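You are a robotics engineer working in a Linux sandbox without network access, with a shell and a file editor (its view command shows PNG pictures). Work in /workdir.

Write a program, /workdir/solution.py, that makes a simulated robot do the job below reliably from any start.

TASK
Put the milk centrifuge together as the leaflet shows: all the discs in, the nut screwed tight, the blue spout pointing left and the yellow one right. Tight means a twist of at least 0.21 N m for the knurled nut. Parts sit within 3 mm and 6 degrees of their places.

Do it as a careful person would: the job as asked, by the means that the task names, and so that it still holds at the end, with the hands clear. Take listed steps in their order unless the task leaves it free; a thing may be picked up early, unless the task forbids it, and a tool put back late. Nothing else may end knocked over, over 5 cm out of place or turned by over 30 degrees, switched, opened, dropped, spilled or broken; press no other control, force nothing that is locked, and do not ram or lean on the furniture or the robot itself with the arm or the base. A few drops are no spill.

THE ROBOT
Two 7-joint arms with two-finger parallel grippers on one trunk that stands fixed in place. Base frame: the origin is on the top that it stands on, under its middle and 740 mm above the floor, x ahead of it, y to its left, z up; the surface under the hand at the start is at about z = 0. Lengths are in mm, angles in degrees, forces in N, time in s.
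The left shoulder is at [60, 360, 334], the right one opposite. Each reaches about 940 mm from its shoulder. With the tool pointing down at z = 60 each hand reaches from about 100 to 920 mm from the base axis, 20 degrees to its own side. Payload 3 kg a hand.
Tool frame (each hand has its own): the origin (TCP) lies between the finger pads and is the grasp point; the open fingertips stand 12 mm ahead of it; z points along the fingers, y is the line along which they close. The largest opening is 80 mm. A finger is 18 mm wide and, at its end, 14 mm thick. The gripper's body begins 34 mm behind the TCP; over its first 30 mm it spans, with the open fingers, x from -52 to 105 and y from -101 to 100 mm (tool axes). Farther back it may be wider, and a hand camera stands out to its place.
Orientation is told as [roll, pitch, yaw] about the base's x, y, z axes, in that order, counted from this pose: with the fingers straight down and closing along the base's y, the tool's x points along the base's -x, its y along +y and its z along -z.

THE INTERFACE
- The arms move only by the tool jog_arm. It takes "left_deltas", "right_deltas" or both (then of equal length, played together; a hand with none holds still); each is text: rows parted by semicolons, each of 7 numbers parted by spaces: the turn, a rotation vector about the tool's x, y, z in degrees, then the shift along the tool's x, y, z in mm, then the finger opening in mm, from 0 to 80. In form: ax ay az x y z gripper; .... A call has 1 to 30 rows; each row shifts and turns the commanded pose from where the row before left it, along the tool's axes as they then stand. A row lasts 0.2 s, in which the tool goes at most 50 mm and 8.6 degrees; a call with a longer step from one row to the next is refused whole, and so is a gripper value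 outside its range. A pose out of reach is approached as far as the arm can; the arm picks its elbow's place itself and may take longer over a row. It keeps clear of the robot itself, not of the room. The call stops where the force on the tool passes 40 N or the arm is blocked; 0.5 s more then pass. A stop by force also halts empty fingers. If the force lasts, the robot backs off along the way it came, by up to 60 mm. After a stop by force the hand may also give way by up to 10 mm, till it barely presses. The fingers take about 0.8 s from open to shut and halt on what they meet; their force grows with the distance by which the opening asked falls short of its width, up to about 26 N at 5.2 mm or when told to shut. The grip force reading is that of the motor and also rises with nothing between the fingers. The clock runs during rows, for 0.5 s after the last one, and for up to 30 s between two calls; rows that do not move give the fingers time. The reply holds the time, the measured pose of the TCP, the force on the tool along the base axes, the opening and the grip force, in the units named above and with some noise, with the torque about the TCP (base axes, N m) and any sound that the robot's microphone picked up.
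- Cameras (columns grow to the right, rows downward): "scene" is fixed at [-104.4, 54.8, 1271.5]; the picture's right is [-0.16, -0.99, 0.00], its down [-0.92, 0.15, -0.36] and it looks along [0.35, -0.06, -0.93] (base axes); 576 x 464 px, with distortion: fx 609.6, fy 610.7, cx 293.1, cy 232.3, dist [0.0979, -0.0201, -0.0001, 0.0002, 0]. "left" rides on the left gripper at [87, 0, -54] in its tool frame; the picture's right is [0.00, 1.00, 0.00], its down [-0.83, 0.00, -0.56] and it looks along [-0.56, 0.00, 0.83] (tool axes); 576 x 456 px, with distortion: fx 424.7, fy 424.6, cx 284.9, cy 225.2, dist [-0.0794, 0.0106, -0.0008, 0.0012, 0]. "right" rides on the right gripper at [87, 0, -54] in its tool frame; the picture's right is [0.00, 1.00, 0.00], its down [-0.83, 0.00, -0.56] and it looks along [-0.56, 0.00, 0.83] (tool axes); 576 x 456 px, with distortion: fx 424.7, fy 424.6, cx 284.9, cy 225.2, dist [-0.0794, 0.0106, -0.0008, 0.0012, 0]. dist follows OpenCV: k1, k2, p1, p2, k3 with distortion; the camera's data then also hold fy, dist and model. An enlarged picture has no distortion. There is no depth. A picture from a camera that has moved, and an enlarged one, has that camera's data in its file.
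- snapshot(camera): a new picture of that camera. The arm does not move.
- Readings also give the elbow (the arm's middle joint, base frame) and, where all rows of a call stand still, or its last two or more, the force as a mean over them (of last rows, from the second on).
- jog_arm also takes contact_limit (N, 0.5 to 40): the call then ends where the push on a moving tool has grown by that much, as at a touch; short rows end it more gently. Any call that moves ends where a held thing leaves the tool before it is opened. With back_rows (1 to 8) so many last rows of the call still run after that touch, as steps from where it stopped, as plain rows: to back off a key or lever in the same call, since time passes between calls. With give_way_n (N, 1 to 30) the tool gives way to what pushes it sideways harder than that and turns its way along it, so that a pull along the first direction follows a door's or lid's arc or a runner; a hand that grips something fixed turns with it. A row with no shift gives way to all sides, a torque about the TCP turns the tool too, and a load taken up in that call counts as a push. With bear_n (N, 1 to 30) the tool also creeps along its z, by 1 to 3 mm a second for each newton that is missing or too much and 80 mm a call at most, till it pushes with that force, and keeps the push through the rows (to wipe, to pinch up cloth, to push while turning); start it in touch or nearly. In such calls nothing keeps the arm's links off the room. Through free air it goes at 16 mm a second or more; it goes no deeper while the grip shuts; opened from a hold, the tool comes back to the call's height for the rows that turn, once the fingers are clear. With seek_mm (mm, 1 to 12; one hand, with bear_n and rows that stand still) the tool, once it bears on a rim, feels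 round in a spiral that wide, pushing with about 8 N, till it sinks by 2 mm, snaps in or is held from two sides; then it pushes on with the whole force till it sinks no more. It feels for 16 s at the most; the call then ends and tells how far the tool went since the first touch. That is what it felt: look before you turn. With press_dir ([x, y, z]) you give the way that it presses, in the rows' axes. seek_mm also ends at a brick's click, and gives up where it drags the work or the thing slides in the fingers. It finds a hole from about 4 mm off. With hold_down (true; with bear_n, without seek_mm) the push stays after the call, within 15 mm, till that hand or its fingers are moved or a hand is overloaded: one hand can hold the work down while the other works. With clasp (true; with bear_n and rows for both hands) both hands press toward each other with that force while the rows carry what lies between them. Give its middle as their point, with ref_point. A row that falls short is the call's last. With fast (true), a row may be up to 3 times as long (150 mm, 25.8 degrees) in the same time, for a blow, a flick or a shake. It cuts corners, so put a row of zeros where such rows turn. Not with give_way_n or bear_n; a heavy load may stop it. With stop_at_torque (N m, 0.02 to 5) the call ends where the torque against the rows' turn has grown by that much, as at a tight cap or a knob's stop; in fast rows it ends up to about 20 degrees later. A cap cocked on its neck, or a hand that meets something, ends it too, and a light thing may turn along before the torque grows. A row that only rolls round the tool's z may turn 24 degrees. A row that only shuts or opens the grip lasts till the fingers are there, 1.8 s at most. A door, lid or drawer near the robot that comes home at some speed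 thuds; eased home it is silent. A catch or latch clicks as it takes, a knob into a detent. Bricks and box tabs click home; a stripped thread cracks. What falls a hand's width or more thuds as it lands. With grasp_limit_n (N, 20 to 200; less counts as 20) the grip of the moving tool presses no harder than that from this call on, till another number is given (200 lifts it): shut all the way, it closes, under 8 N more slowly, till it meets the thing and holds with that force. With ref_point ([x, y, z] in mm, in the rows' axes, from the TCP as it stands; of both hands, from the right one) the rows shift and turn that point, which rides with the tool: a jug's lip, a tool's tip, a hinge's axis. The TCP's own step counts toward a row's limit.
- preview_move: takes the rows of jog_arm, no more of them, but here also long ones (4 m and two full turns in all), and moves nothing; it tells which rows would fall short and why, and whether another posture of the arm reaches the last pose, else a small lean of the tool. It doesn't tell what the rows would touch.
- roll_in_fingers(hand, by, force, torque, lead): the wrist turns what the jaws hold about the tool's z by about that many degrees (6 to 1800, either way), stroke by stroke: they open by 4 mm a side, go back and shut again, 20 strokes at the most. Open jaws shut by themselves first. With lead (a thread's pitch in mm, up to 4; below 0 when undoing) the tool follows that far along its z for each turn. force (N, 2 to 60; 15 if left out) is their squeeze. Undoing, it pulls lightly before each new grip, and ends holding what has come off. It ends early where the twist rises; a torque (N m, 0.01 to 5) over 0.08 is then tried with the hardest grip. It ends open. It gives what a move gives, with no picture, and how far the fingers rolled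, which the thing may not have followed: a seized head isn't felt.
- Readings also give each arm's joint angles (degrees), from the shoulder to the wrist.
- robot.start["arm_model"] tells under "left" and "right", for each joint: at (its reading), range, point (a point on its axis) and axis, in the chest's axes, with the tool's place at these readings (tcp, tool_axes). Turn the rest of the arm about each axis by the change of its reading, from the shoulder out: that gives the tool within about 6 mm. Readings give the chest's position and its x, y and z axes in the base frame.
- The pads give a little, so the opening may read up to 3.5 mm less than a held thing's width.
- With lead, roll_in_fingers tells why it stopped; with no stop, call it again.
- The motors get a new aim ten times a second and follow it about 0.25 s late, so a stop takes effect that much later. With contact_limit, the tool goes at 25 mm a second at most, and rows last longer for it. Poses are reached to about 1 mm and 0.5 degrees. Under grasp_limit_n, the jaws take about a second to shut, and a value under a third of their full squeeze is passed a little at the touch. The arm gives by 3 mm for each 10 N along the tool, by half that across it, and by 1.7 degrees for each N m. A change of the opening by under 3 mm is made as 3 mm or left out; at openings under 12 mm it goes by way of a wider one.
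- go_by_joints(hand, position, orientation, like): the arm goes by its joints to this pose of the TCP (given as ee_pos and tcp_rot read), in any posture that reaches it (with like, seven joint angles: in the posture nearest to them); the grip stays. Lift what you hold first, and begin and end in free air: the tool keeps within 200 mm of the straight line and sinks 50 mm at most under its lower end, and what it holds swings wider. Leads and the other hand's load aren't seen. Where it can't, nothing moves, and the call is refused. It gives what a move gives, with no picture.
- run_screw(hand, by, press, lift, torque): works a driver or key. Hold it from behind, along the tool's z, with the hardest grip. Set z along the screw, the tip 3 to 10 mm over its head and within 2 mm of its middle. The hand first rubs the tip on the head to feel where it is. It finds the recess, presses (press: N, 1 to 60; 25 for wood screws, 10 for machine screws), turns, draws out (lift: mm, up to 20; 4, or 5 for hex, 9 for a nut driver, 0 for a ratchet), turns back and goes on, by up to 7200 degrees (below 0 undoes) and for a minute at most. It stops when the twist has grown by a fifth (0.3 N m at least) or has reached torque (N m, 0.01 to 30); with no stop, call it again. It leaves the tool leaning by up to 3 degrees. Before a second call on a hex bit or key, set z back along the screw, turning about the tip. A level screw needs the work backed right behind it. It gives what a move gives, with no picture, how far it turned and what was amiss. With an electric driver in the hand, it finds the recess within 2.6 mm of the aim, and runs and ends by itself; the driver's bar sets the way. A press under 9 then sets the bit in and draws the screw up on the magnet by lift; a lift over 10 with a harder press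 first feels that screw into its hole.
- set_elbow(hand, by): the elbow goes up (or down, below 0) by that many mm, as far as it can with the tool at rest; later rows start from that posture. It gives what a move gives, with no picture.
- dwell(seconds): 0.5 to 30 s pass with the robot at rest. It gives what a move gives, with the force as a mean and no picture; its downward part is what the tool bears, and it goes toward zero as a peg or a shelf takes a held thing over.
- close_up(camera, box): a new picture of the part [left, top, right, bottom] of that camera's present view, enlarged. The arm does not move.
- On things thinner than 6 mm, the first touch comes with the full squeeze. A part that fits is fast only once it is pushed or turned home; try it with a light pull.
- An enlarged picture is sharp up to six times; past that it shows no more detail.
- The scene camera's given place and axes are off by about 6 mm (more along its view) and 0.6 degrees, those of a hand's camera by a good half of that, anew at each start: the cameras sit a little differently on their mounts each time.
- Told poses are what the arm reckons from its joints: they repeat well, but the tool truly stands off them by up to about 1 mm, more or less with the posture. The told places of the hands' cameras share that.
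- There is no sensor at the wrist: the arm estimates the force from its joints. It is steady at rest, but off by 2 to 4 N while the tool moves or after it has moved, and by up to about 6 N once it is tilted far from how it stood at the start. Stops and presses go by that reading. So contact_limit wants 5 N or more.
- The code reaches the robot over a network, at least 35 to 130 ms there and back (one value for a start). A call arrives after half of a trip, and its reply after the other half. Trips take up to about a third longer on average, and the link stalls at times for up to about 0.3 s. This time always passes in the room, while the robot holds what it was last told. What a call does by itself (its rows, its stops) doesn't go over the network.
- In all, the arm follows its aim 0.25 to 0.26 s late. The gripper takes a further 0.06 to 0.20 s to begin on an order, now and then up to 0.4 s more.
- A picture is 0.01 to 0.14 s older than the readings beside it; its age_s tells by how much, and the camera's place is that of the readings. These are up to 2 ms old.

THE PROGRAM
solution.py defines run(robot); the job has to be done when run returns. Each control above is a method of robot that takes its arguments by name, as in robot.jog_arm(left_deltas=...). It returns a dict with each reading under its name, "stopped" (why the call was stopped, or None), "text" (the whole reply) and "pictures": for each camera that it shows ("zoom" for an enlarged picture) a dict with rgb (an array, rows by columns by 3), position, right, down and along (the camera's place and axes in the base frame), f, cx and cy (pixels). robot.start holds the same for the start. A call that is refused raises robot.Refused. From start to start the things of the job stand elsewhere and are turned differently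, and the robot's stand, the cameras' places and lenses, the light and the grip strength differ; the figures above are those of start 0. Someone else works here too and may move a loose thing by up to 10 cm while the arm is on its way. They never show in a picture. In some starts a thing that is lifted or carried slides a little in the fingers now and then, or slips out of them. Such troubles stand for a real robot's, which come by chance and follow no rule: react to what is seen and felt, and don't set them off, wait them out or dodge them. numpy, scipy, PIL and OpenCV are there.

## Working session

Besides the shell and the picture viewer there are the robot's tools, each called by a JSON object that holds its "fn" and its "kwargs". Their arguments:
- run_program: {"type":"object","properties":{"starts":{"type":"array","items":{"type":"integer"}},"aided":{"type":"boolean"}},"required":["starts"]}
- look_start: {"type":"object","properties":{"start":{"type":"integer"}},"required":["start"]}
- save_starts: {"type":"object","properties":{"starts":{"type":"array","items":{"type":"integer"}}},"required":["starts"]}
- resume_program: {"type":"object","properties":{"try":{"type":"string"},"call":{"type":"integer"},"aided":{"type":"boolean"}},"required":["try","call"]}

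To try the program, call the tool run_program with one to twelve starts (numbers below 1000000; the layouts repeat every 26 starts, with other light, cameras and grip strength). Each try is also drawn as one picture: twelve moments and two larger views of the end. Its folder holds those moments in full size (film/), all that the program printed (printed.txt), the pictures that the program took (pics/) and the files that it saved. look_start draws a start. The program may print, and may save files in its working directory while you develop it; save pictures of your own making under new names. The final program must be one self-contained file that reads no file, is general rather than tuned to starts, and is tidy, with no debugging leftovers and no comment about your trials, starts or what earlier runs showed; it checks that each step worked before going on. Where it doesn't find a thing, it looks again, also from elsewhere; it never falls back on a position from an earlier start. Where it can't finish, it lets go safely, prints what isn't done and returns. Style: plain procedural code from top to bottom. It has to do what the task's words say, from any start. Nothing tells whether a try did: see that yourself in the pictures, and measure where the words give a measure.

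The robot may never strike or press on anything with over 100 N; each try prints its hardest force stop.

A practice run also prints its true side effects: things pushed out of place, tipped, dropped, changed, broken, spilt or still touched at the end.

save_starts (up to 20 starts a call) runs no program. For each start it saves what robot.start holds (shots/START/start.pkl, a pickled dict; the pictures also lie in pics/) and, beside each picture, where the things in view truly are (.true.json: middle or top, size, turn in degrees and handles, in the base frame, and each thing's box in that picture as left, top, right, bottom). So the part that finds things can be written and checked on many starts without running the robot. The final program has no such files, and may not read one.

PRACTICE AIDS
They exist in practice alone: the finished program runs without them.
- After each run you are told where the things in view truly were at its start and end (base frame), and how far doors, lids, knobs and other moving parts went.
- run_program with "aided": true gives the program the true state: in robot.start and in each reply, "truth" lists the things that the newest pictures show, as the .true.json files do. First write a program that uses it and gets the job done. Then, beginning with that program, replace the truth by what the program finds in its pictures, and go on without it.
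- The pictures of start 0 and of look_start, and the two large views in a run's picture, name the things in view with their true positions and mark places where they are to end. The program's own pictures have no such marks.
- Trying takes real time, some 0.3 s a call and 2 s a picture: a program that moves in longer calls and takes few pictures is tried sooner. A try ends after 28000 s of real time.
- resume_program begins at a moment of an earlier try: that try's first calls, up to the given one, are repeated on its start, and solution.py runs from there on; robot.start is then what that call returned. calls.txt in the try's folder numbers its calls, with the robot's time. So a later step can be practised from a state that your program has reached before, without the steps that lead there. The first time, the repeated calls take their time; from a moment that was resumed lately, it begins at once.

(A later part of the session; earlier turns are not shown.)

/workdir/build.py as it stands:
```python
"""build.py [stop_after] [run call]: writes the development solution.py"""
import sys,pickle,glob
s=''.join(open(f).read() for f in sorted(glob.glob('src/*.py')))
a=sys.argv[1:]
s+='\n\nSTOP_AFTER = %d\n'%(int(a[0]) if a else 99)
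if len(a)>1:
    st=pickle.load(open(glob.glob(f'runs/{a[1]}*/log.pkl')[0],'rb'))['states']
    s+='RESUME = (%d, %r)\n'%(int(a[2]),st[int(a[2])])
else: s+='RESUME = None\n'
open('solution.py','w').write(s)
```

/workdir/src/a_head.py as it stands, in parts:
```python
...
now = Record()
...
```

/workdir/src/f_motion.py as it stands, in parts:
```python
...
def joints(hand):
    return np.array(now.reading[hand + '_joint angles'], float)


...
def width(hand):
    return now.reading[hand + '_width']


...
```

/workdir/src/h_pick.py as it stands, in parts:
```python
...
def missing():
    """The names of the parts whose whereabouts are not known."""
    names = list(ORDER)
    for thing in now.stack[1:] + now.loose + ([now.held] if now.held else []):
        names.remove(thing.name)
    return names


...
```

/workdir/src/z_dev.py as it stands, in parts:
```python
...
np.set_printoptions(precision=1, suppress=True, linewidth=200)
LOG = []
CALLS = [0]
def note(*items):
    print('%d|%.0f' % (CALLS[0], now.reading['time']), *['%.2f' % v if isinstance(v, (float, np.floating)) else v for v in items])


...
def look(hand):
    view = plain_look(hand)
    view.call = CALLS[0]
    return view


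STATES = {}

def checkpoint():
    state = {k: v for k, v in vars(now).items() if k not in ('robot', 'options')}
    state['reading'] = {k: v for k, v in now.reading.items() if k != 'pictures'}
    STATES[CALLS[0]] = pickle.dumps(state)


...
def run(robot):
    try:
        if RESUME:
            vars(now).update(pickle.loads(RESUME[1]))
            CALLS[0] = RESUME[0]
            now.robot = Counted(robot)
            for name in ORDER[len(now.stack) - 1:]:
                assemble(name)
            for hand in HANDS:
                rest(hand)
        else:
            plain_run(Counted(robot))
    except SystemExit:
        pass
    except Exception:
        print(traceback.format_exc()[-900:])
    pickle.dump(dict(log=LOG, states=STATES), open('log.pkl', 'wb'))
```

{"fn": "run_program", "kwargs": {"starts": [1,2,3,4]}}

```text
start 1: the program ran to its end; ended at 852 s after 504 calls; force stops 0; side effects: none; picture: runs/015_start1/film.png
truly, at the start (base frame, mm): bowl base middle [601.0, 213.0, 28.0], turned 103.0 degrees; rubber ring middle [530.0, 384.0, 4.0], turned -89.0 degrees; feed cone middle [399.0, 393.0, 24.0], turned -60.0 degrees; cone disc middle [290.0, 416.0, 7.0], turned 139.0 degrees; cone disc middle [313.0, 188.0, 25.0], turned -89.0 degrees; cone disc middle [315.0, 106.0, 25.0], turned -89.0 degrees; cone disc middle [316.0, 24.0, 25.0], turned -89.0 degrees; cone disc middle [393.0, 272.0, 25.0], turned -89.0 degrees; cone disc middle [395.0, 190.0, 25.0], turned -89.0 degrees; cone disc middle [397.0, 108.0, 25.0], turned -89.0 degrees; brass top disc middle [398.0, 26.0, 29.0], turned -89.0 degrees; bowl hood middle [506.0, 248.0, 26.0], turned -90.0 degrees; skim milk spout middle [343.0, -226.0, 26.0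], turned -15.0 degrees; cream spout middle [129.0, -498.0, 19.0], turned 179.0 degrees; float chamber middle [514.0, 67.0, 21.0], turned -173.0 degrees; red float middle [295.0, -380.0, 8.0], turned -88.0 degrees
truly, at the end (base frame, mm): bowl base middle [310.0, -99.0, 110.0], turned 49.0 degrees; bowl hood middle [311.0, -100.0, 122.0], turned -91.0 degrees; skim milk spout middle [307.0, -66.0, 99.0], turned -93.0 degrees; cream spout middle [129.0, -498.0, 19.0], turned 179.0 degrees; float chamber middle [514.0, 67.0, 21.0], turned -173.0 degrees; red float middle [295.0, -380.0, 8.0], turned -88.0 degrees; milk bowl middle [492.0, -437.0, 36.0], turned 92.0 degrees; tap plug middle [632.0, -559.0, 41.0], turned -49.0 degrees; knurled nut middle [310.0, -100.0, 155.0], turned 171.0 degrees; draining board middle [355.0, 148.0, 18.0], turned -89.0 degrees; tap holder middle [545.0, -300.0, 11.0], turned -90.0 degrees; leaflet middle [707.0, -84.0, 133.0], turned -90.0 degrees
.0; strokes: 9; stopped: the twist at the wrist rose to the torque asked for [ 310.1 -100.1  161.4]
466|807 seated nut [ 0.1  0.  -1.1] tilt 1.76 yaw 0.00 0.28
466|807    level [ 0.1 -0.3 -0.1] 0.24
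466|807 RIGHT
466|807 ===== blue spout
470|816 plan blue spout left [53.6 36.2  5.2 99.2 -4.4 44.8  1. ] 96.81 72.80
474|821 measured blue spout [ 370.4 -234.3   -0.4] [-0.7 -1.2 -0.4] tilt 0.19 0.44
474|821    level [ 370.4 -234.3   -0.2] 0.42
476|822 measured blue spout [ 370.4 -234.3   -0.3] [ 0.   0.  -0.1] tilt 0.22 0.42
476|822    level [ 370.4 -234.4   -0.3] 0.39
480|826    lower  1.06
480|826 down [-0.1  0.8  1.1] [0.5, -1.4, 1.4]
481|827 shut 3.40 26.10 [0.2, -0.5, 1.2]
482|827 gripped [ -0.8 -47.1  54.6] [ 0.7 -0.6  0.2] 0.48
485|830 in hand blue spout same 0.42 slid 0.43 [-0.  -0.1 -0.1] [ 0.  -0.2  0.1] 3.20
485|830 place blue spout [ 57.6   9.6   2.7 120.1  -1.1  50.5 -74. ] 54.80
489|835 in hand blue spout same 0.41 slid 0.43 [-0.   0.1  0.1] [ 0.2  0.1 -0. ] 3.20
491|837 in hand blue spout same 0.33 slid 0.43 [-0.3 -0.   1.7] [-0.5  0.7 -0.4] 3.20
494|840    lower  0.51
494|840 lowered [-0.  -0.1 19. ] home 18.47 [-0.7, -1.4, -0.2]
498|844 seated blue spout [-3.8  3.1  1.3] tilt 2.89 yaw -2.68 0.23
498|844    level [-4.8  3.1  0.1] 0.15
500|848    top [-6.3  6.7  0.2] -3.64 0.29
500|848 RIGHT
500|848 ===== yellow spout
500|848 SETBACK no hand gets to the yellow spout
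501|850 SETBACK no hand gets to the yellow spout
502|852 SETBACK no hand gets to the yellow spout
502|852 SETBACK no hand gets to the yellow spout
502|852 SETBACK no hand gets to the yellow spout
502|852 SETBACK no hand gets to the yellow spout
502|852 SETBACK no hand gets to the yellow spout
Traceback (most recent call last):
  File "solution.py", line 1494, in run
    plain_run(Counted(robot))
    ~~~~~~~~~^^^^^^^^^^^^^^^^
  File "solution.py", line 1421, in run
    assemble(name)
    ~~~~~~~~^^^^^^
  File "solution.py", line 1480, in assemble
    plain_assemble(name)
    ~~~~~~~~~~~~~~^^^^^^
  File "solution.py", line 1404, in assemble
    raise last
  File "solution.py", line 1399, in assemble
    fetch(name)
    ~~~~~^^^^^^
  File "solution.py", line 1298, in fetch
    pick(thing)
    ~~~~^^^^^^^
  File "solution.py", line 1225, in pick
    name, plan = thing.name, approach(thing)
                             ~~~~~~~~^^^^^^^
  File "solution.py", line 1221, in approach
    raise Setback('no hand gets to the %s' % thing.name)
<run_path>.Setback: no hand gets to the yellow spout

start 2: the program ran to its end; ended at 396 s after 321 calls; force stops 0; side effects: none; picture: runs/015_start2/film.png
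truly, at the start (base frame, mm): bowl base middle [521.0, 61.0, 28.0], turned 174.0 degrees; rubber ring middle [432.0, 502.0, 4.0], turned -95.0 degrees; feed cone middle [568.0, 224.0, 24.0], turned -85.0 degrees; cone disc middle [249.0, 401.0, 12.0], turned 0.0 degrees; cone disc middle [290.0, 298.0, 25.0], turned -95.0 degrees; cone disc middle [283.0, 216.0, 25.0], turned -95.0 degrees; cone disc middle [277.0, 135.0, 25.0], turned -95.0 degrees; cone disc middle [378.0, 373.0, 25.0], turned -95.0 degrees; cone disc middle [371.0, 291.0, 25.0], turned -95.0 degrees; cone disc middle [365.0, 210.0, 25.0], turned -95.0 degrees; brass top disc middle [391.0, 55.0, 11.0], turned 77.0 degrees; bowl hood middle [622.0, 388.0, 26.0], turned 70.0 degrees; skim milk spout middle [151.0, -188.0, 26.0], turned -129.0 degrees; cream spout middle [282.0, -369.0, 19.0], turned 7.0 degrees; float chamber middle [409.0, -185.0, 21.0], turned 29.0 degrees; red float middle [381.0, -562.0, 8.0], turned -164.0 degrees
truly, at the end (base frame, mm): bowl base middle [310.0, 0.0, 110.0], turned 179.0 degrees; rubber ring middle [309.0, 0.0, 92.0], turned -146.0 degrees; feed cone middle [309.0, 0.0, 116.0], turned -113.0 degrees; cone disc middle [249.0, 401.0, 12.0], turned 0.0 degrees; cone disc middle [309.0, 1.0, 102.0], turned -134.0 degrees; cone disc middle [309.0, 0.0, 105.0], turned -132.0 degrees; cone disc middle [309.0, 0.0, 116.0], turned -125.0 degrees; cone disc middle [309.0, 0.0, 109.0], turned -95.0 degrees; cone disc middle [309.0, 0.0, 113.0], turned -154.0 degrees; cone disc middle [309.0, 0.0, 120.0], turned -96.0 degrees; brass top disc middle [391.0, 55.0, 11.0], turned 77.0 degrees; bowl hood middle [622.0, 388.0, 26.0], turned 70.0 degrees; skim milk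 spout middle [151.0, -188.0, 26.0], turned -129.0 degrees; cream spout middle [282.0, -369.0, 19.0], turned 7.0 degrees; float chamber middle [409.0, -185.0, 21.0], turned 29.0 degrees; red float middle [381.0, -562.0, 8.0], turned -164.0 degrees
 -6.4  -4.4 148.4  -0.7  37.8  26. ] 55.16
279|346 in hand disc same 0.52 slid 0.52 [-0.1  0.   0.1] [-0.1 -0.1  0. ] 56.50
281|347 in hand disc same 0.55 slid 0.55 [-0.1 -0.   0. ] [ 0. -0.  0.] 56.50
284|351    lower  -0.01
284|351 lowered [0.2 0.1 7. ] home 7.00 [1.1, 1.4, 0.2]
288|356 seated disc [-0.6  0.2 -0.8] tilt 0.35 yaw -0.00 0.46
288|356    level [-0.8  0.  -0.2] 0.42
288|356 RIGHT
288|356 ===== disc
290|360 plan disc right [ 63.3  35.3  -1.5 105.2   1.4  39.6  31. ] 96.42 6.80
294|364 measured disc [363.9 209.5  17.4] [-0.7 -0.1 -0.9] tilt 0.11 0.47
294|364    level [363.6 209.3  18.1] 0.42
296|365 measured disc [363.6 209.2  17.2] [ 0.1 -0.2 -0.9] tilt 0.10 0.56
296|365    level [363.3 209.   17.6] 0.49
300|370    lower  0.42
300|370 down [-0.   0.3  0.4] [-0.4, -1.3, 1.1]
301|371 shut 56.50 34.70 [-0.4, -1.3, 1.3]
302|371 gripped [-0.6 -1.1 11.5] [ 0.7 -0.2 -0.2] 0.51
305|374 in hand disc same 0.55 slid 0.55 [-0.1 -0.   0.2] [-0.1  0.1  0. ] 56.50
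305|374 place disc [ 61.1  -6.3  -5.8 148.   -0.6  38.4  26. ] 54.87
308|377 in hand disc same 0.50 slid 0.50 [-0.1  0.   0.1] [-0.1  0.   0. ] 56.50
311|379 in hand disc same 0.55 slid 0.55 [-0. -0.  0.] [0. 0. 0.] 56.50
314|384    lower  0.09
314|384 lowered [-0.1 -0.4  2.8] home 2.66 [0.2, -0.4, 1.2]
318|388 seated disc [-0.9  0.2 -0.7] tilt 0.31 yaw 0.00 0.43
318|388    level [-1.1  0.1 -0.2] 0.40
318|388 RIGHT
318|388 ===== disc
318|388 SETBACK no hand gets to the disc
319|390 SETBACK no hand gets to the disc
320|393 SETBACK no hand gets to the disc
321|396 SETBACK no hand gets to the disc
321|396 SETBACK no hand gets to the disc
321|396 SETBACK no hand gets to the disc
321|396 SETBACK no hand gets to the disc
Traceback (most recent call last):
  File "solution.py", line 1494, in run
    plain_run(Counted(robot))
    ~~~~~~~~~^^^^^^^^^^^^^^^^
  File "solution.py", line 1421, in run
    assemble(name)
    ~~~~~~~~^^^^^^
  File "solution.py", line 1480, in assemble
    plain_assemble(name)
    ~~~~~~~~~~~~~~^^^^^^
  File "solution.py", line 1404, in assemble
    raise last
  File "solution.py", line 1399, in assemble
    fetch(name)
    ~~~~~^^^^^^
  File "solution.py", line 1298, in fetch
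    pick(thing)
    ~~~~^^^^^^^
  File "solution.py", line 1225, in pick
    name, plan = thing.name, approach(thing)
                             ~~~~~~~~^^^^^^^
  File "solution.py", line 1221, in approach
    raise Setback('no hand gets to the %s' % thing.name)
<run_path>.Setback: no hand gets to the disc

start 3: the program ran to its end; ended at 237 s after 128 calls; force stops 0; side effects: none; picture: runs/015_start3/film.png
truly, at the start (base frame, mm): bowl base middle [510.0, -100.0, 28.0], turned -102.0 degrees; rubber ring middle [560.0, 157.0, 4.0], turned 85.0 degrees; feed cone middle [547.0, 266.0, 24.0], turned 54.0 degrees; cone disc middle [275.0, 387.0, 11.0], turned -179.0 degrees; cone disc middle [248.0, 302.0, 11.0], turned 147.0 degrees; cone disc middle [281.0, 205.0, 25.0], turned -109.0 degrees; cone disc middle [255.0, 127.0, 25.0], turned -109.0 degrees; cone disc middle [411.0, 334.0, 25.0], turned -109.0 degrees; cone disc middle [385.0, 256.0, 25.0], turned -109.0 degrees; cone disc middle [404.0, 125.0, 11.0], turned 84.0 degrees; brass top disc middle [328.0, 23.0, 11.0], turned -132.0 degrees; bowl hood middle [532.0, 39.0, 26.0], turned 88.0 degrees; skim milk spout middle [231.0, -186.0, 26.0], turned 179.0 degrees; cream spout middle [267.0, -348.0, 19.0], turned -160.0 degrees; float chamber middle [443.0, -287.0, 21.0], turned 108.0 degrees; red float middle [159.0, -571.0, 8.0], turned 121.0 degrees
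truly, at the end (base frame, mm): bowl base middle [510.0, -100.0, 28.0], turned -102.0 degrees; rubber ring middle [560.0, 157.0, 4.0], turned 85.0 degrees; feed cone middle [547.0, 266.0, 24.0], turned 54.0 degrees; cone disc middle [275.0, 387.0, 11.0], turned -179.0 degrees; cone disc middle [248.0, 302.0, 11.0], turned 147.0 degrees; cone disc middle [281.0, 205.0, 25.0], turned -109.0 degrees; cone disc middle [255.0, 127.0, 25.0], turned -109.0 degrees; cone disc middle [411.0, 334.0, 25.0], turned -109.0 degrees; cone disc middle [385.0, 256.0, 25.0], turned -109.0 degrees; cone disc middle [404.0, 125.0, 11.0], turned 84.0 degrees; brass top disc middle [328.0, 23.0, 11.0], turned -132.0 degrees; bowl hood middle [532.0, 39.0, 26.0], turned 88.0 degrees; skim milk spout middle [231.0, -186.0, 26.0], turned 179.0 degrees; cream spout middle [267.0, -348.0, 19.0], turned -160.0 degrees; float chamber middle [443.0, -287.0, 21.0], turned 108.0 degrees; milk bowl middle [560.0, -483.0, 36.0], turned 165.0 degrees
 316.4 -185.9] ['tap'] [('tap', array([ 446. , -185.6,    0. ]), 0.41)]
68|126 SETBACK something has been moved
71|133 moved? tap [ 446.  -185.6    0. ] [ 447.8 -185.     0. ] 0.13
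74|138 search [ 446.  -185.6] ['tap'] []
76|142 search [ 576.  -185.6] ['tap'] []
78|144 search [446.  -55.6] ['tap'] []
80|147 search [ 316.  -185.6] ['tap'] [('tap', array([ 446.5, -185.9,    0. ]), 0.41)]
80|147 SETBACK something has been moved
83|154 moved? tap [ 446.5 -185.9    0. ] [ 447.5 -185.     0. ] 0.11
86|160 search [ 446.5 -185.9] ['tap'] []
88|164 search [ 576.5 -185.9] ['tap'] []
90|167 search [446.5 -55.9] ['tap'] []
92|171 search [ 316.5 -185.9] ['tap'] [('tap', array([ 446.4, -185.6,    0. ]), 0.38)]
92|171 SETBACK something has been moved
95|178 moved? tap [ 446.4 -185.6    0. ] [ 447.6 -185.1    0. ] 0.10
98|183 search [ 446.4 -185.6] ['tap'] []
100|186 search [ 576.4 -185.6] ['tap'] []
102|190 search [446.4 -55.6] ['tap'] []
104|192 search [ 316.4 -185.6] ['tap'] [('tap', array([ 446.2, -185.9,    0. ]), 0.38)]
104|192 SETBACK something has been moved
107|199 moved? tap [ 446.2 -185.9    0. ] [ 447.8 -185.3    0. ] 0.10
110|206 search [ 446.2 -185.9] ['tap'] []
112|209 search [ 576.2 -185.9] ['tap'] []
114|212 search [446.2 -55.9] ['tap'] []
116|216 search [ 316.2 -185.9] ['tap'] [('tap', array([ 446.1, -185.9,    0. ]), 0.38)]
116|216 SETBACK something has been moved
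119|222 moved? tap [ 446.1 -185.9    0. ] [ 447.6 -185.     0. ] 0.11
122|228 search [ 446.1 -185.9] ['tap'] []
124|230 search [ 576.1 -185.9] ['tap'] []
126|233 search [446.1 -55.9] ['tap'] []
128|237 search [ 316.1 -185.9] ['tap'] [('tap', array([ 446.3, -185.5,    0. ]), 0.41)]
128|237 SETBACK something has been moved
Traceback (most recent call last):
  File "solution.py", line 1494, in run
    plain_run(Counted(robot))
    ~~~~~~~~~^^^^^^^^^^^^^^^^
  File "solution.py", line 1421, in run
    assemble(name)
    ~~~~~~~~^^^^^^
  File "solution.py", line 1480, in assemble
    plain_assemble(name)
    ~~~~~~~~~~~~~~^^^^^^
  File "solution.py", line 1404, in assemble
    raise last
  File "solution.py", line 1399, in assemble
    fetch(name)
    ~~~~~^^^^^^
  File "solution.py", line 1298, in fetch
    pick(thing)
    ~~~~^^^^^^^
  File "solution.py", line 1225, in pick
    name, plan = thing.name, approach(thing)
                             ~~~~~~~~^^^^^^^
  File "solution.py", line 1214, in approach
    raise Setback('something has been moved')
<run_path>.Setback: something has been moved

start 4: the program ran to its end; ended at 504 s after 410 calls; force stops 0; side effects: none; picture: runs/015_start4/film.png
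truly, at the start (base frame, mm): bowl base middle [472.0, 63.0, 28.0], turned 89.0 degrees; rubber ring middle [630.0, 335.0, 4.0], turned 98.0 degrees; feed cone middle [575.0, 196.0, 24.0], turned -56.0 degrees; cone disc middle [263.0, 406.0, 25.0], turned -85.0 degrees; cone disc middle [270.0, 324.0, 25.0], turned -85.0 degrees; cone disc middle [278.0, 243.0, 25.0], turned -85.0 degrees; cone disc middle [332.0, 38.0, 11.0], turned -101.0 degrees; cone disc middle [344.0, 413.0, 25.0], turned -85.0 degrees; cone disc middle [352.0, 332.0, 25.0], turned -85.0 degrees; cone disc middle [360.0, 250.0, 25.0], turned -85.0 degrees; brass top disc middle [367.0, 168.0, 29.0], turned -85.0 degrees; bowl hood middle [486.0, 311.0, 26.0], turned 131.0 degrees; skim milk spout middle [139.0, -156.0, 26.0], turned -71.0 degrees; cream spout middle [370.0, -376.0, 19.0], turned -79.0 degrees; float chamber middle [456.0, -126.0, 21.0], turned 107.0 degrees; red float middle [641.0, -603.0, 8.0], turned -122.0 degrees
truly, at the end (base frame, mm): bowl base middle [310.0, -50.0, 110.0], turned 53.0 degrees; rubber ring middle [310.0, -50.0, 92.0], turned 70.0 degrees; feed cone middle [311.0, -50.0, 116.0], turned -83.0 degrees; cone disc middle [311.0, -50.0, 109.0], turned -108.0 degrees; cone disc middle [310.0, -50.0, 102.0], turned -114.0 degrees; cone disc middle [311.0, -51.0, 105.0], turned -84.0 degrees; cone disc middle [332.0, 38.0, 11.0], turned -101.0 degrees; cone disc middle [311.0, -51.0, 116.0], turned -174.0 degrees; cone disc middle [311.0, -50.0, 120.0], turned -114.0 degrees; cone disc middle [311.0, -50.0, 113.0], turned -84.0 degrees; brass top disc middle [367.0, 168.0, 29.0], turned -85.0 degrees; bowl hood middle [486.0, 311.0, 26.0], turned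 131.0 degrees; skim milk spout middle [139.0, -156.0, 26.0], turned -71.0 degrees; cream spout middle [370.0, -376.0, 19.0], turned -79.0 degrees; float chamber middle [456.0, -126.0, 21.0], turned 107.0 degrees; red float middle [641.0, -603.0, 8.0], turned -122.0 degrees
ower stopped in row 3 (left hand): the force on the tool changed  10.93
361|444 lowered [ 1.  -0.1 18.1] home 7.18 [0.6, 0.5, 0.1]
364|446 in hand disc same 0.27 slid 0.62 [-0.3  0.  -0.1] [-0.7 -4.5  0. ] 56.30
367|450    lower  -0.01
367|450 lowered [0.2 1.9 7.2] home 7.18 [-0.2, -1.0, 0.2]
371|454 seated disc [ 0.3 -0.1 -1. ] tilt 0.19 yaw -0.00 0.41
371|454    level [ 0.5 -0.3 -0.1] 0.37
371|454 RIGHT
371|454 ===== disc
376|466 plan disc right [68.6 53.3 -2.2 72.3  2.2 54.4 -9. ] 92.62 6.80
380|471 measured disc [352.8 331.7  18. ] [-0.1  0.3 -0.3] tilt 0.44 0.49
380|471    level [352.8 331.7  18.2] 0.46
382|472 measured disc [352.7 331.9  17.8] [-0.1  0.2 -0.4] tilt 0.30 0.50
382|472    level [352.6 331.8  17.9] 0.48
385|476    lower  -0.13
385|476 down [ 0.6  0.1 -0.1] [-0.1, -1.7, 1.0]
386|478 shut 56.00 26.90 [0.0, -1.8, 1.1]
387|478 gripped [-0.2  0.2 10.4] [ 0.9 -0.2 -0. ] 0.48
390|481 in hand disc same 0.51 slid 0.52 [-0.2 -0.1  0.2] [ 0.1  0.1 -0. ] 56.00
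390|481 place disc [ 50.8 -12.7   0.1 155.3   0.1  37.1   6. ] 51.88
393|485 in hand disc same 0.49 slid 0.49 [0. 0. 0.] [0.  0.1 0. ] 56.00
395|486 in hand disc same 0.52 slid 0.53 [-0. -0.  0.] [ 0.1 -0.   0. ] 56.00
398|491    lower  0.80
398|491 lowered [-0.8  0.3  4.6] home 3.76 [0.7, -1.8, 0.1]
402|495 seated disc [0.7 0.1 0. ] tilt 0.52 yaw -0.00 0.43
402|495    level [ 0.8  0.2 -0. ] 0.42
402|495 RIGHT
402|495 ===== disc
402|495 SETBACK no hand gets to the disc
403|498 SETBACK no hand gets to the disc
404|501 SETBACK no hand gets to the disc
405|504 SETBACK no hand gets to the disc
405|504 SETBACK no hand gets to the disc
405|504 SETBACK no hand gets to the disc
405|504 SETBACK no hand gets to the disc
Traceback (most recent call last):
  File "solution.py", line 1494, in run
    plain_run(Counted(robot))
    ~~~~~~~~~^^^^^^^^^^^^^^^^
  File "solution.py", line 1421, in run
    assemble(name)
    ~~~~~~~~^^^^^^
  File "solution.py", line 1480, in assemble
    plain_assemble(name)
    ~~~~~~~~~~~~~~^^^^^^
  File "solution.py", line 1404, in assemble
    raise last
  File "solution.py", line 1399, in assemble
    fetch(name)
    ~~~~~^^^^^^
  File "solution.py", line 1298, in fetch
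    pick(thing)
    ~~~~^^^^^^^
  File "solution.py", line 1225, in pick
    name, plan = thing.name, approach(thing)
                             ~~~~~~~~^^^^^^^
  File "solution.py", line 1221, in approach
    raise Setback('no hand gets to the %s' % thing.name)
<run_path>.Setback: no hand gets to the disc
```

```bash
cd /workdir; for s in 1 2 3 4; do echo "--- $s"; grep -E "calibrated|machine yaw|wood|moved|STOPPED|SOUND|WRONG|rolled|refused|search" runs/015_start$s/printed.txt | cut -c1-230 | head -22; done; grep -E "in hand" runs/015_start[124]/printed.txt | awk '{for(i=1;i<=NF;i++){if($i=="same")a=$(i+1);if($i=="slid")b=$(i+1)}; if(b>1.15*a+0.02||a<0.25)print}' | cut -c6-160
```

```text
--- 1
13|17 calibrated left 4 [-1.3  1.3 -7.3 -0.5  0.2 -0.1  0.1 -0.5] 0.37 [ 310.  -100.7]
30|42 calibrated right 4 [ 1.7  0.4  2.7 -0.2 -0.  -0.   0.2  1. ] 0.41 [ 310.1 -100.4]
38|55 machine yaw 0.00 leaflet [611.3 -84.8] 0.44
38|55 wood [355.8 147. ] [158. 320.] 1.05
38|55 wood [ 546. -300.] [52. 52.] 90.00
339|407 refused left [-101.6   19.2  100.7  157.7  141.8  -31.8  -11.9] [-34.1  12.1  64.4 144.3  69.6   6.5 -11.9]
340|409 refused left [-67.8  16.   82.6 151.1 104.9 -13.1 -11.2] [-34.1  12.1  64.4 144.3  69.6   6.5 -11.9]
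431|515 search [ 197.9 -634.8] ['nut'] [('nut', array([ 220.9, -706.7,    0. ]), 0.39)]
459|608 rolled None n: [-0.1, -0.1, 334.1]; chest axes: [[1.0, 0.0, 0.0], [0.0, 1.0, 0.0], [0.0, 0.0, 1.0]]; fingers rolled: 1030.0; strokes: 7 [ 310.2 -100.1  166. ]
460|669 rolled None on: [-0.1, -0.1, 334.1]; chest axes: [[1.0, 0.0, 0.0], [0.0, 1.0, 0.0], [0.0, 0.0, 1.0]]; fingers rolled: 890.0; strokes: 6 [ 310.2 -100.   162.4]
461|730 rolled None on: [-0.1, -0.1, 334.1]; chest axes: [[1.0, 0.0, 0.0], [0.0, 1.0, 0.0], [0.0, 0.0, 1.0]]; fingers rolled: 676.0; strokes: 6 [ 310.3 -100.   160.4]
462|804 STOPPED roll_in_fingers the twist at the wrist rose to the torque asked for
462|804 rolled the twist at the wrist rose to the torque asked for .0, 0.0], [0.0, 0.0, 1.0]]; fingers rolled: 698.0; strokes: 9; stopped: the twist at the wrist rose to the torque asked for [ 310.1 -100.1  161.4]
--- 2
13|18 calibrated left 4 [-3.5 -1.3 -3.  -0.3  0.3 -0.1 -0.8 -0.2] 0.43 [309.6  -0.5]
30|41 calibrated right 4 [ 1.1 -0.7 -5.5  0.1  0.2 -0.1 -1.2 -0.5] 0.40 [309.1  -0.4]
38|54 machine yaw 0.00 leaflet [615.  -42.1] 0.57
38|54 wood [327.5 253.7] [318.9 156.7] 85.52
38|54 wood [ 544. -200.] [52. 52.] 90.00
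--- 3
19|30 calibrated left 4 [-2.  -0.7  8.5 -0.   0.2 -0.   0.  -1. ] 0.36 [310.9 -99.8]
36|56 calibrated right 4 [ 0.6  1.1 -4.7 -0.2  0.2  0.  -0.3  0.6] 0.39 [310.5 -99.6]
44|67 machine yaw 0.00 leaflet [ 601.  -115.4] 0.44
44|67 wood [334. 231.] [320.7 158.7] 71.57
44|67 wood [ 545. -300.] [52. 50.] 90.00
47|92 moved? tap [ 447.3 -185.6    0. ] [ 447.9 -185.2    0. ] 0.12
50|98 search [ 447.3 -185.6] ['tap'] []
52|101 search [ 577.3 -185.6] ['tap'] []
54|103 search [447.3 -55.6] ['tap'] []
56|106 search [ 317.3 -185.6] ['tap'] [('tap', array([ 446.4, -185.9,    0. ]), 0.35)]
56|106 SETBACK something has been moved
59|112 moved? tap [ 446.4 -185.9    0. ] [ 447.6 -184.9    0. ] 0.11
62|118 search [ 446.4 -185.9] ['tap'] []
64|120 search [ 576.4 -185.9] ['tap'] []
66|123 search [446.4 -55.9] ['tap'] []
68|126 search [ 316.4 -185.9] ['tap'] [('tap', array([ 446. , -185.6,    0. ]), 0.41)]
68|126 SETBACK something has been moved
71|133 moved? tap [ 446.  -185.6    0. ] [ 447.8 -185.     0. ] 0.13
74|138 search [ 446.  -185.6] ['tap'] []
76|142 search [ 576.  -185.6] ['tap'] []
78|144 search [446.  -55.6] ['tap'] []
80|147 search [ 316.  -185.6] ['tap'] [('tap', array([ 446.5, -185.9,    0. ]), 0.41)]
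--- 4
13|18 calibrated left 4 [-1.9 -2.3 -0.8  0.  -0.1 -0.  -1.3  0.3] 0.41 [311.1 -49.8]
30|42 calibrated right 4 [ 1.1  0.4 -0.5 -0.1 -0.  -0.  -0.2  0.4] 0.40 [311.2 -49.9]
38|53 machine yaw 0.00 leaflet [608.  -79.8] 0.60
38|53 wood [316.5 286.8] [156.  320.1] 5.26
38|53 wood [ 546. -249.] [50. 52.] 90.00
227|290 refused left [  73.2    4.5  -90.8  155.8 -118.4    1.4  -55.8] [ 101.1   16.1 -122.9  160.3 -153.4  -31.4  -76. ]
228|291 refused left [  87.4   10.1 -106.5  157.7 -137.5  -14.7  -63.7] [ 101.1   16.1 -122.9  160.3 -153.4  -31.4  -76. ]
229|292 refused left [  92.9   14.2 -114.1  159.4 -142.9  -23.5  -73.1] [ 101.1   16.1 -122.9  160.3 -153.4  -31.4  -76. ]
248|312 refused left [  29.1    0.1  -59.3  156.  -141.8  -17.5  -69.1] [  13.     0.9   -3.4  142.3  -69.2    4.6 -110. ]
337|417 refused left [  17.2    9.9  -32.5  141.9 -134.8  -19.7   -8.1] [  9.4   3.5  19.4 133.5 -89.3  14.6 -69.1]
015_start1/printed.txt:88|131 in hand ring same 0.09 slid 0.42 [ 3.4 -0.9  6.4] [ 0.2  4.8 -0. ] 3.90
015_start1/printed.txt:185|240 in hand disc same 0.22 slid 0.49 [-0.3 -0.   2.1] [0.2 2.8 0. ] 55.10
015_start1/printed.txt:187|241 in hand disc same 0.27 slid 0.50 [ 0.2 -0.   1.2] [ 0.   2.2 -0. ] 55.10
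015_start1/printed.txt:373|443 in hand brass disc same 0.39 slid 0.50 [-1.   0.2  1.1] [-0.3 -0.1 -0. ] 35.40
015_start1/printed.txt:491|837 in hand blue spout same 0.33 slid 0.43 [-0.3 -0.   1.7] [-0.5  0.7 -0.4] 3.20
015_start2/printed.txt:87|127 in hand ring same 0.37 slid 0.51 [ 0.1 -0.2 -0.2] [-2.9  0.7  0. ] 4.70
015_start4/printed.txt:87|128 in hand ring same 0.43 slid 0.56 [-1.3 -0.7  1.6] [ 1.5  0.7 -0. ] 4.20
015_start4/printed.txt:194|250 in hand disc same 0.24 slid 0.51 [-0.   0.  -0.3] [-1. -3. -0.] 56.60
015_start4/printed.txt:199|256 in hand disc same 0.13 slid 0.52 [-0.1 -0.  -0.4] [-1.1 -7.8  0. ] 56.50
015_start4/printed.txt:206|262 in hand disc same 0.18 slid 0.53 [-0.1 -0.  -0.2] [-0.4 -4.3 -0. ] 56.50
015_start4/printed.txt:212|268 in hand disc same 0.29 slid 0.54 [ 0.2  0.  -0. ] [ 0.1  3.3 -0. ] 56.50
015_start4/printed.txt:262|329 in hand disc same 0.07 slid 0.58 [-0.6  0.  -0.5] [ -2.  -14.9  -0. ] 56.60
015_start4/printed.txt:267|334 in hand disc same 0.20 slid 0.62 [-0.3  0.  -0.5] [-1.2 -7.9 -0. ] 56.60
015_start4/printed.txt:276|343 in hand disc same 0.14 slid 0.57 [-2.2 -0.4 -1.5] [ -3.5 -14.2   0. ] 55.20
015_start4/printed.txt:351|433 in hand disc same 0.20 slid 0.57 [-0.2  0.1 -0.1] [-0.9 -4.   0. ] 56.60
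015_start4/printed.txt:357|439 in hand disc same 0.20 slid 0.61 [-0.8 -0.1 -1. ] [-0.6 -7.7  0. ] 56.50
015_start4/printed.txt:364|446 in hand disc same 0.27 slid 0.62 [-0.3  0.  -0.1] [-0.7 -4.5  0. ] 56.30
```

```bash
cd /workdir; sed -n '/^18[0-9]|/,/^22[0-9]|/p' runs/015_start4/printed.txt | cut -c1-130 | head -48; grep -n -A22 "===== nut" runs/015_start1/printed.txt | cut -c1-140|head -34
```

```text
181|239 in hand disc same 0.48 slid 0.48 [-0.3 -0.   0.3] [-0.1  0.1 -0. ] 56.60
181|239 place disc [ 51.2 -12.5  -0.4 155.1   0.1  37.4 -69. ] 52.62
184|242 in hand disc same 0.46 slid 0.46 [-0.2  0.   0.1] [-0.1 -0.  -0. ] 56.60
189|246 in hand disc same 0.47 slid 0.47 [-0.1 -0.   0.1] [ 0. -0.  0.] 56.60
191|249    lower stopped in row 8 (right hand): the force on the tool changed 11.42
192|250    lower stopped in row 3 (right hand): the force on the tool changed 11.12
192|250 lowered [-0.1  0.5 28.8] home 17.69 [0.3, -2.7, -0.1]
194|250 in hand disc same 0.24 slid 0.51 [-0.   0.  -0.3] [-1. -3. -0.] 56.60
196|254    lower stopped in row 8 (right hand): the force on the tool changed 10.96
197|255    lower stopped in row 3 (right hand): the force on the tool changed 10.56
197|255 lowered [ 0.2 -0.1 28.3] home 17.69 [-0.7, -0.6, 2.1]
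199|256 in hand disc same 0.13 slid 0.52 [-0.1 -0.  -0.4] [-1.1 -7.8  0. ] 56.50
203|260    lower stopped in row 8 (right hand): the force on the tool changed 11.94
204|262    lower stopped in row 3 (right hand): the force on the tool changed 11.64
204|262 lowered [ 1.1  0.7 29.3] home 17.69 [0.5, -2.4, 1.7]
206|262 in hand disc same 0.18 slid 0.53 [-0.1 -0.  -0.2] [-0.4 -4.3 -0. ] 56.50
209|266    lower stopped in row 8 (right hand): the force on the tool changed 10.92
210|267    lower stopped in row 2 (right hand): the force on the tool changed 10.82
210|267 lowered [-0.4  1.6 28.5] home 17.69 [0.8, -1.6, 0.5]
212|268 in hand disc same 0.29 slid 0.54 [ 0.2  0.  -0. ] [ 0.1  3.3 -0. ] 56.50
217|274    lower  0.34
217|274 lowered [-1.3 -0.5 18. ] home 17.69 [0.8, -1.5, 0.0]
221|278 seated disc [ 0.7 -1.1  0.7] tilt 1.08 yaw 0.00 0.57
239:416|490 ===== nut
240-420|496 plan nut right [ -37.1   19.7  -33.1  142.1 -152.7  -23.6  -19. ] 64.94 84.10
241-426|505 measured nut [ 197.2 -636.6   -0. ] [-0.7 -1.8 -0. ] tilt 0.06 0.01
242-426|505    level [ 197.2 -636.6    0. ] 0.01
243-426|505 SETBACK the nut is not where it was
244-431|515 search [ 197.9 -634.8] ['nut'] [('nut', array([ 220.9, -706.7,    0. ]), 0.39)]
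245-433|517 plan nut right [  0.   15.1 -56.1 156.4  40.5  19.5 -34. ] 86.83 66.74
246-438|523 measured nut [ 220.5 -705.9    0.1] [-0.4  0.8  0.1] tilt 0.87 0.28
247-438|523    level [ 220.8 -706.     0. ] 0.26
248-440|525 measured nut [ 220.4 -705.1    0.9] [-0.4  0.9  0.9] tilt 0.76 0.31
249-440|525    level [ 220.8 -706.2    0.1] 0.27
250-443|528    lower  0.02
251-443|528 down [0.3 0.2 0. ] [0.0, -1.7, 1.8]
252-444|530 shut 28.60 25.80 [0.2, -1.6, 1.9]
253-445|530 gripped [ 0.6 -0.5 13.5] [ 0.1  0.2 -0. ] 0.44
254-448|533 in hand nut same 0.49 slid 0.55 [-1.9  0.   1.2] [-0.3 -0.6 -0. ] 28.60
255-448|533 place nut [ -3.2 -30.3  54.2 159.3  34.6  45.8  -9. ] 44.29
256-452|540 in hand nut same 0.41 slid 0.47 [-2.1 -0.1  1.2] [-0.1 -0.1 -0. ] 28.60
257-454|541 in hand nut same 0.39 slid 0.45 [-2.4 -0.1  1.3] [ 0.2 -0.5 -0. ] 28.60
258-456|544    lower stopped in row 2 (right hand): the force on the tool changed 3.52
259-458|545    lower stopped in row 3 (right hand): the force on the tool changed 3.42
260-458|545 lowered [ 0.2 -0.3  9.4] home 10.00 [-0.6, -0.6, 2.5]
261-459|608 rolled None n: [-0.1, -0.1, 334.1]; chest axes: [[1.0, 0.0, 0.0], [0.0, 1.0, 0.0], [0.0, 0.0, 1.0]]; fingers rolled: 1030.0; str
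```

```bash
cd /workdir; python3 - <<'E'
s=open('src/z_dev.py').read()
s=s.replace("""    print('%d|%.0f' % (CALLS[0], now.reading['time']), *['%.2f' % v if isinstance(v, (float, np.floating)) else v for v in items])""",
"""    words = ['%d|%.0f' % (CALLS[0], now.reading['time']), *['%.2f' % v if isinstance(v, (float, np.floating)) else v for v in items]]
    print(*words, file=NOTES, flush=True)
    if items[0] in ('SETBACK', 'WRONG', 'SOUND') and len(SAID) < 8:
        SAID.append(1)
        print(*words)""")
s=s.replace("LOG = []","LOG, SAID, VIEWS = [], [], []\nNOTES = open('notes.txt', 'w')")
s=s.replace("    view.call = CALLS[0]\n","    view.call = CALLS[0]\n    VIEWS.append(dict(call=view.call, camera=hand, width=width(hand), joints=joints(hand)))\n")
s=s.replace("print(traceback.format_exc()[-900:])","print(traceback.format_exc()[-400:])\n        note(traceback.format_exc())")
s=s.replace("states=STATES)","states=STATES, views=VIEWS)")
s=s.replace("    checkpoint()\n    if len","    checkpoint()\n    if len(now.stack) == 1: print('missing', missing())\n    if len")
open('src/z_dev.py','w').write(s)
E
python3 build.py 0
```

```text
(no output)
```

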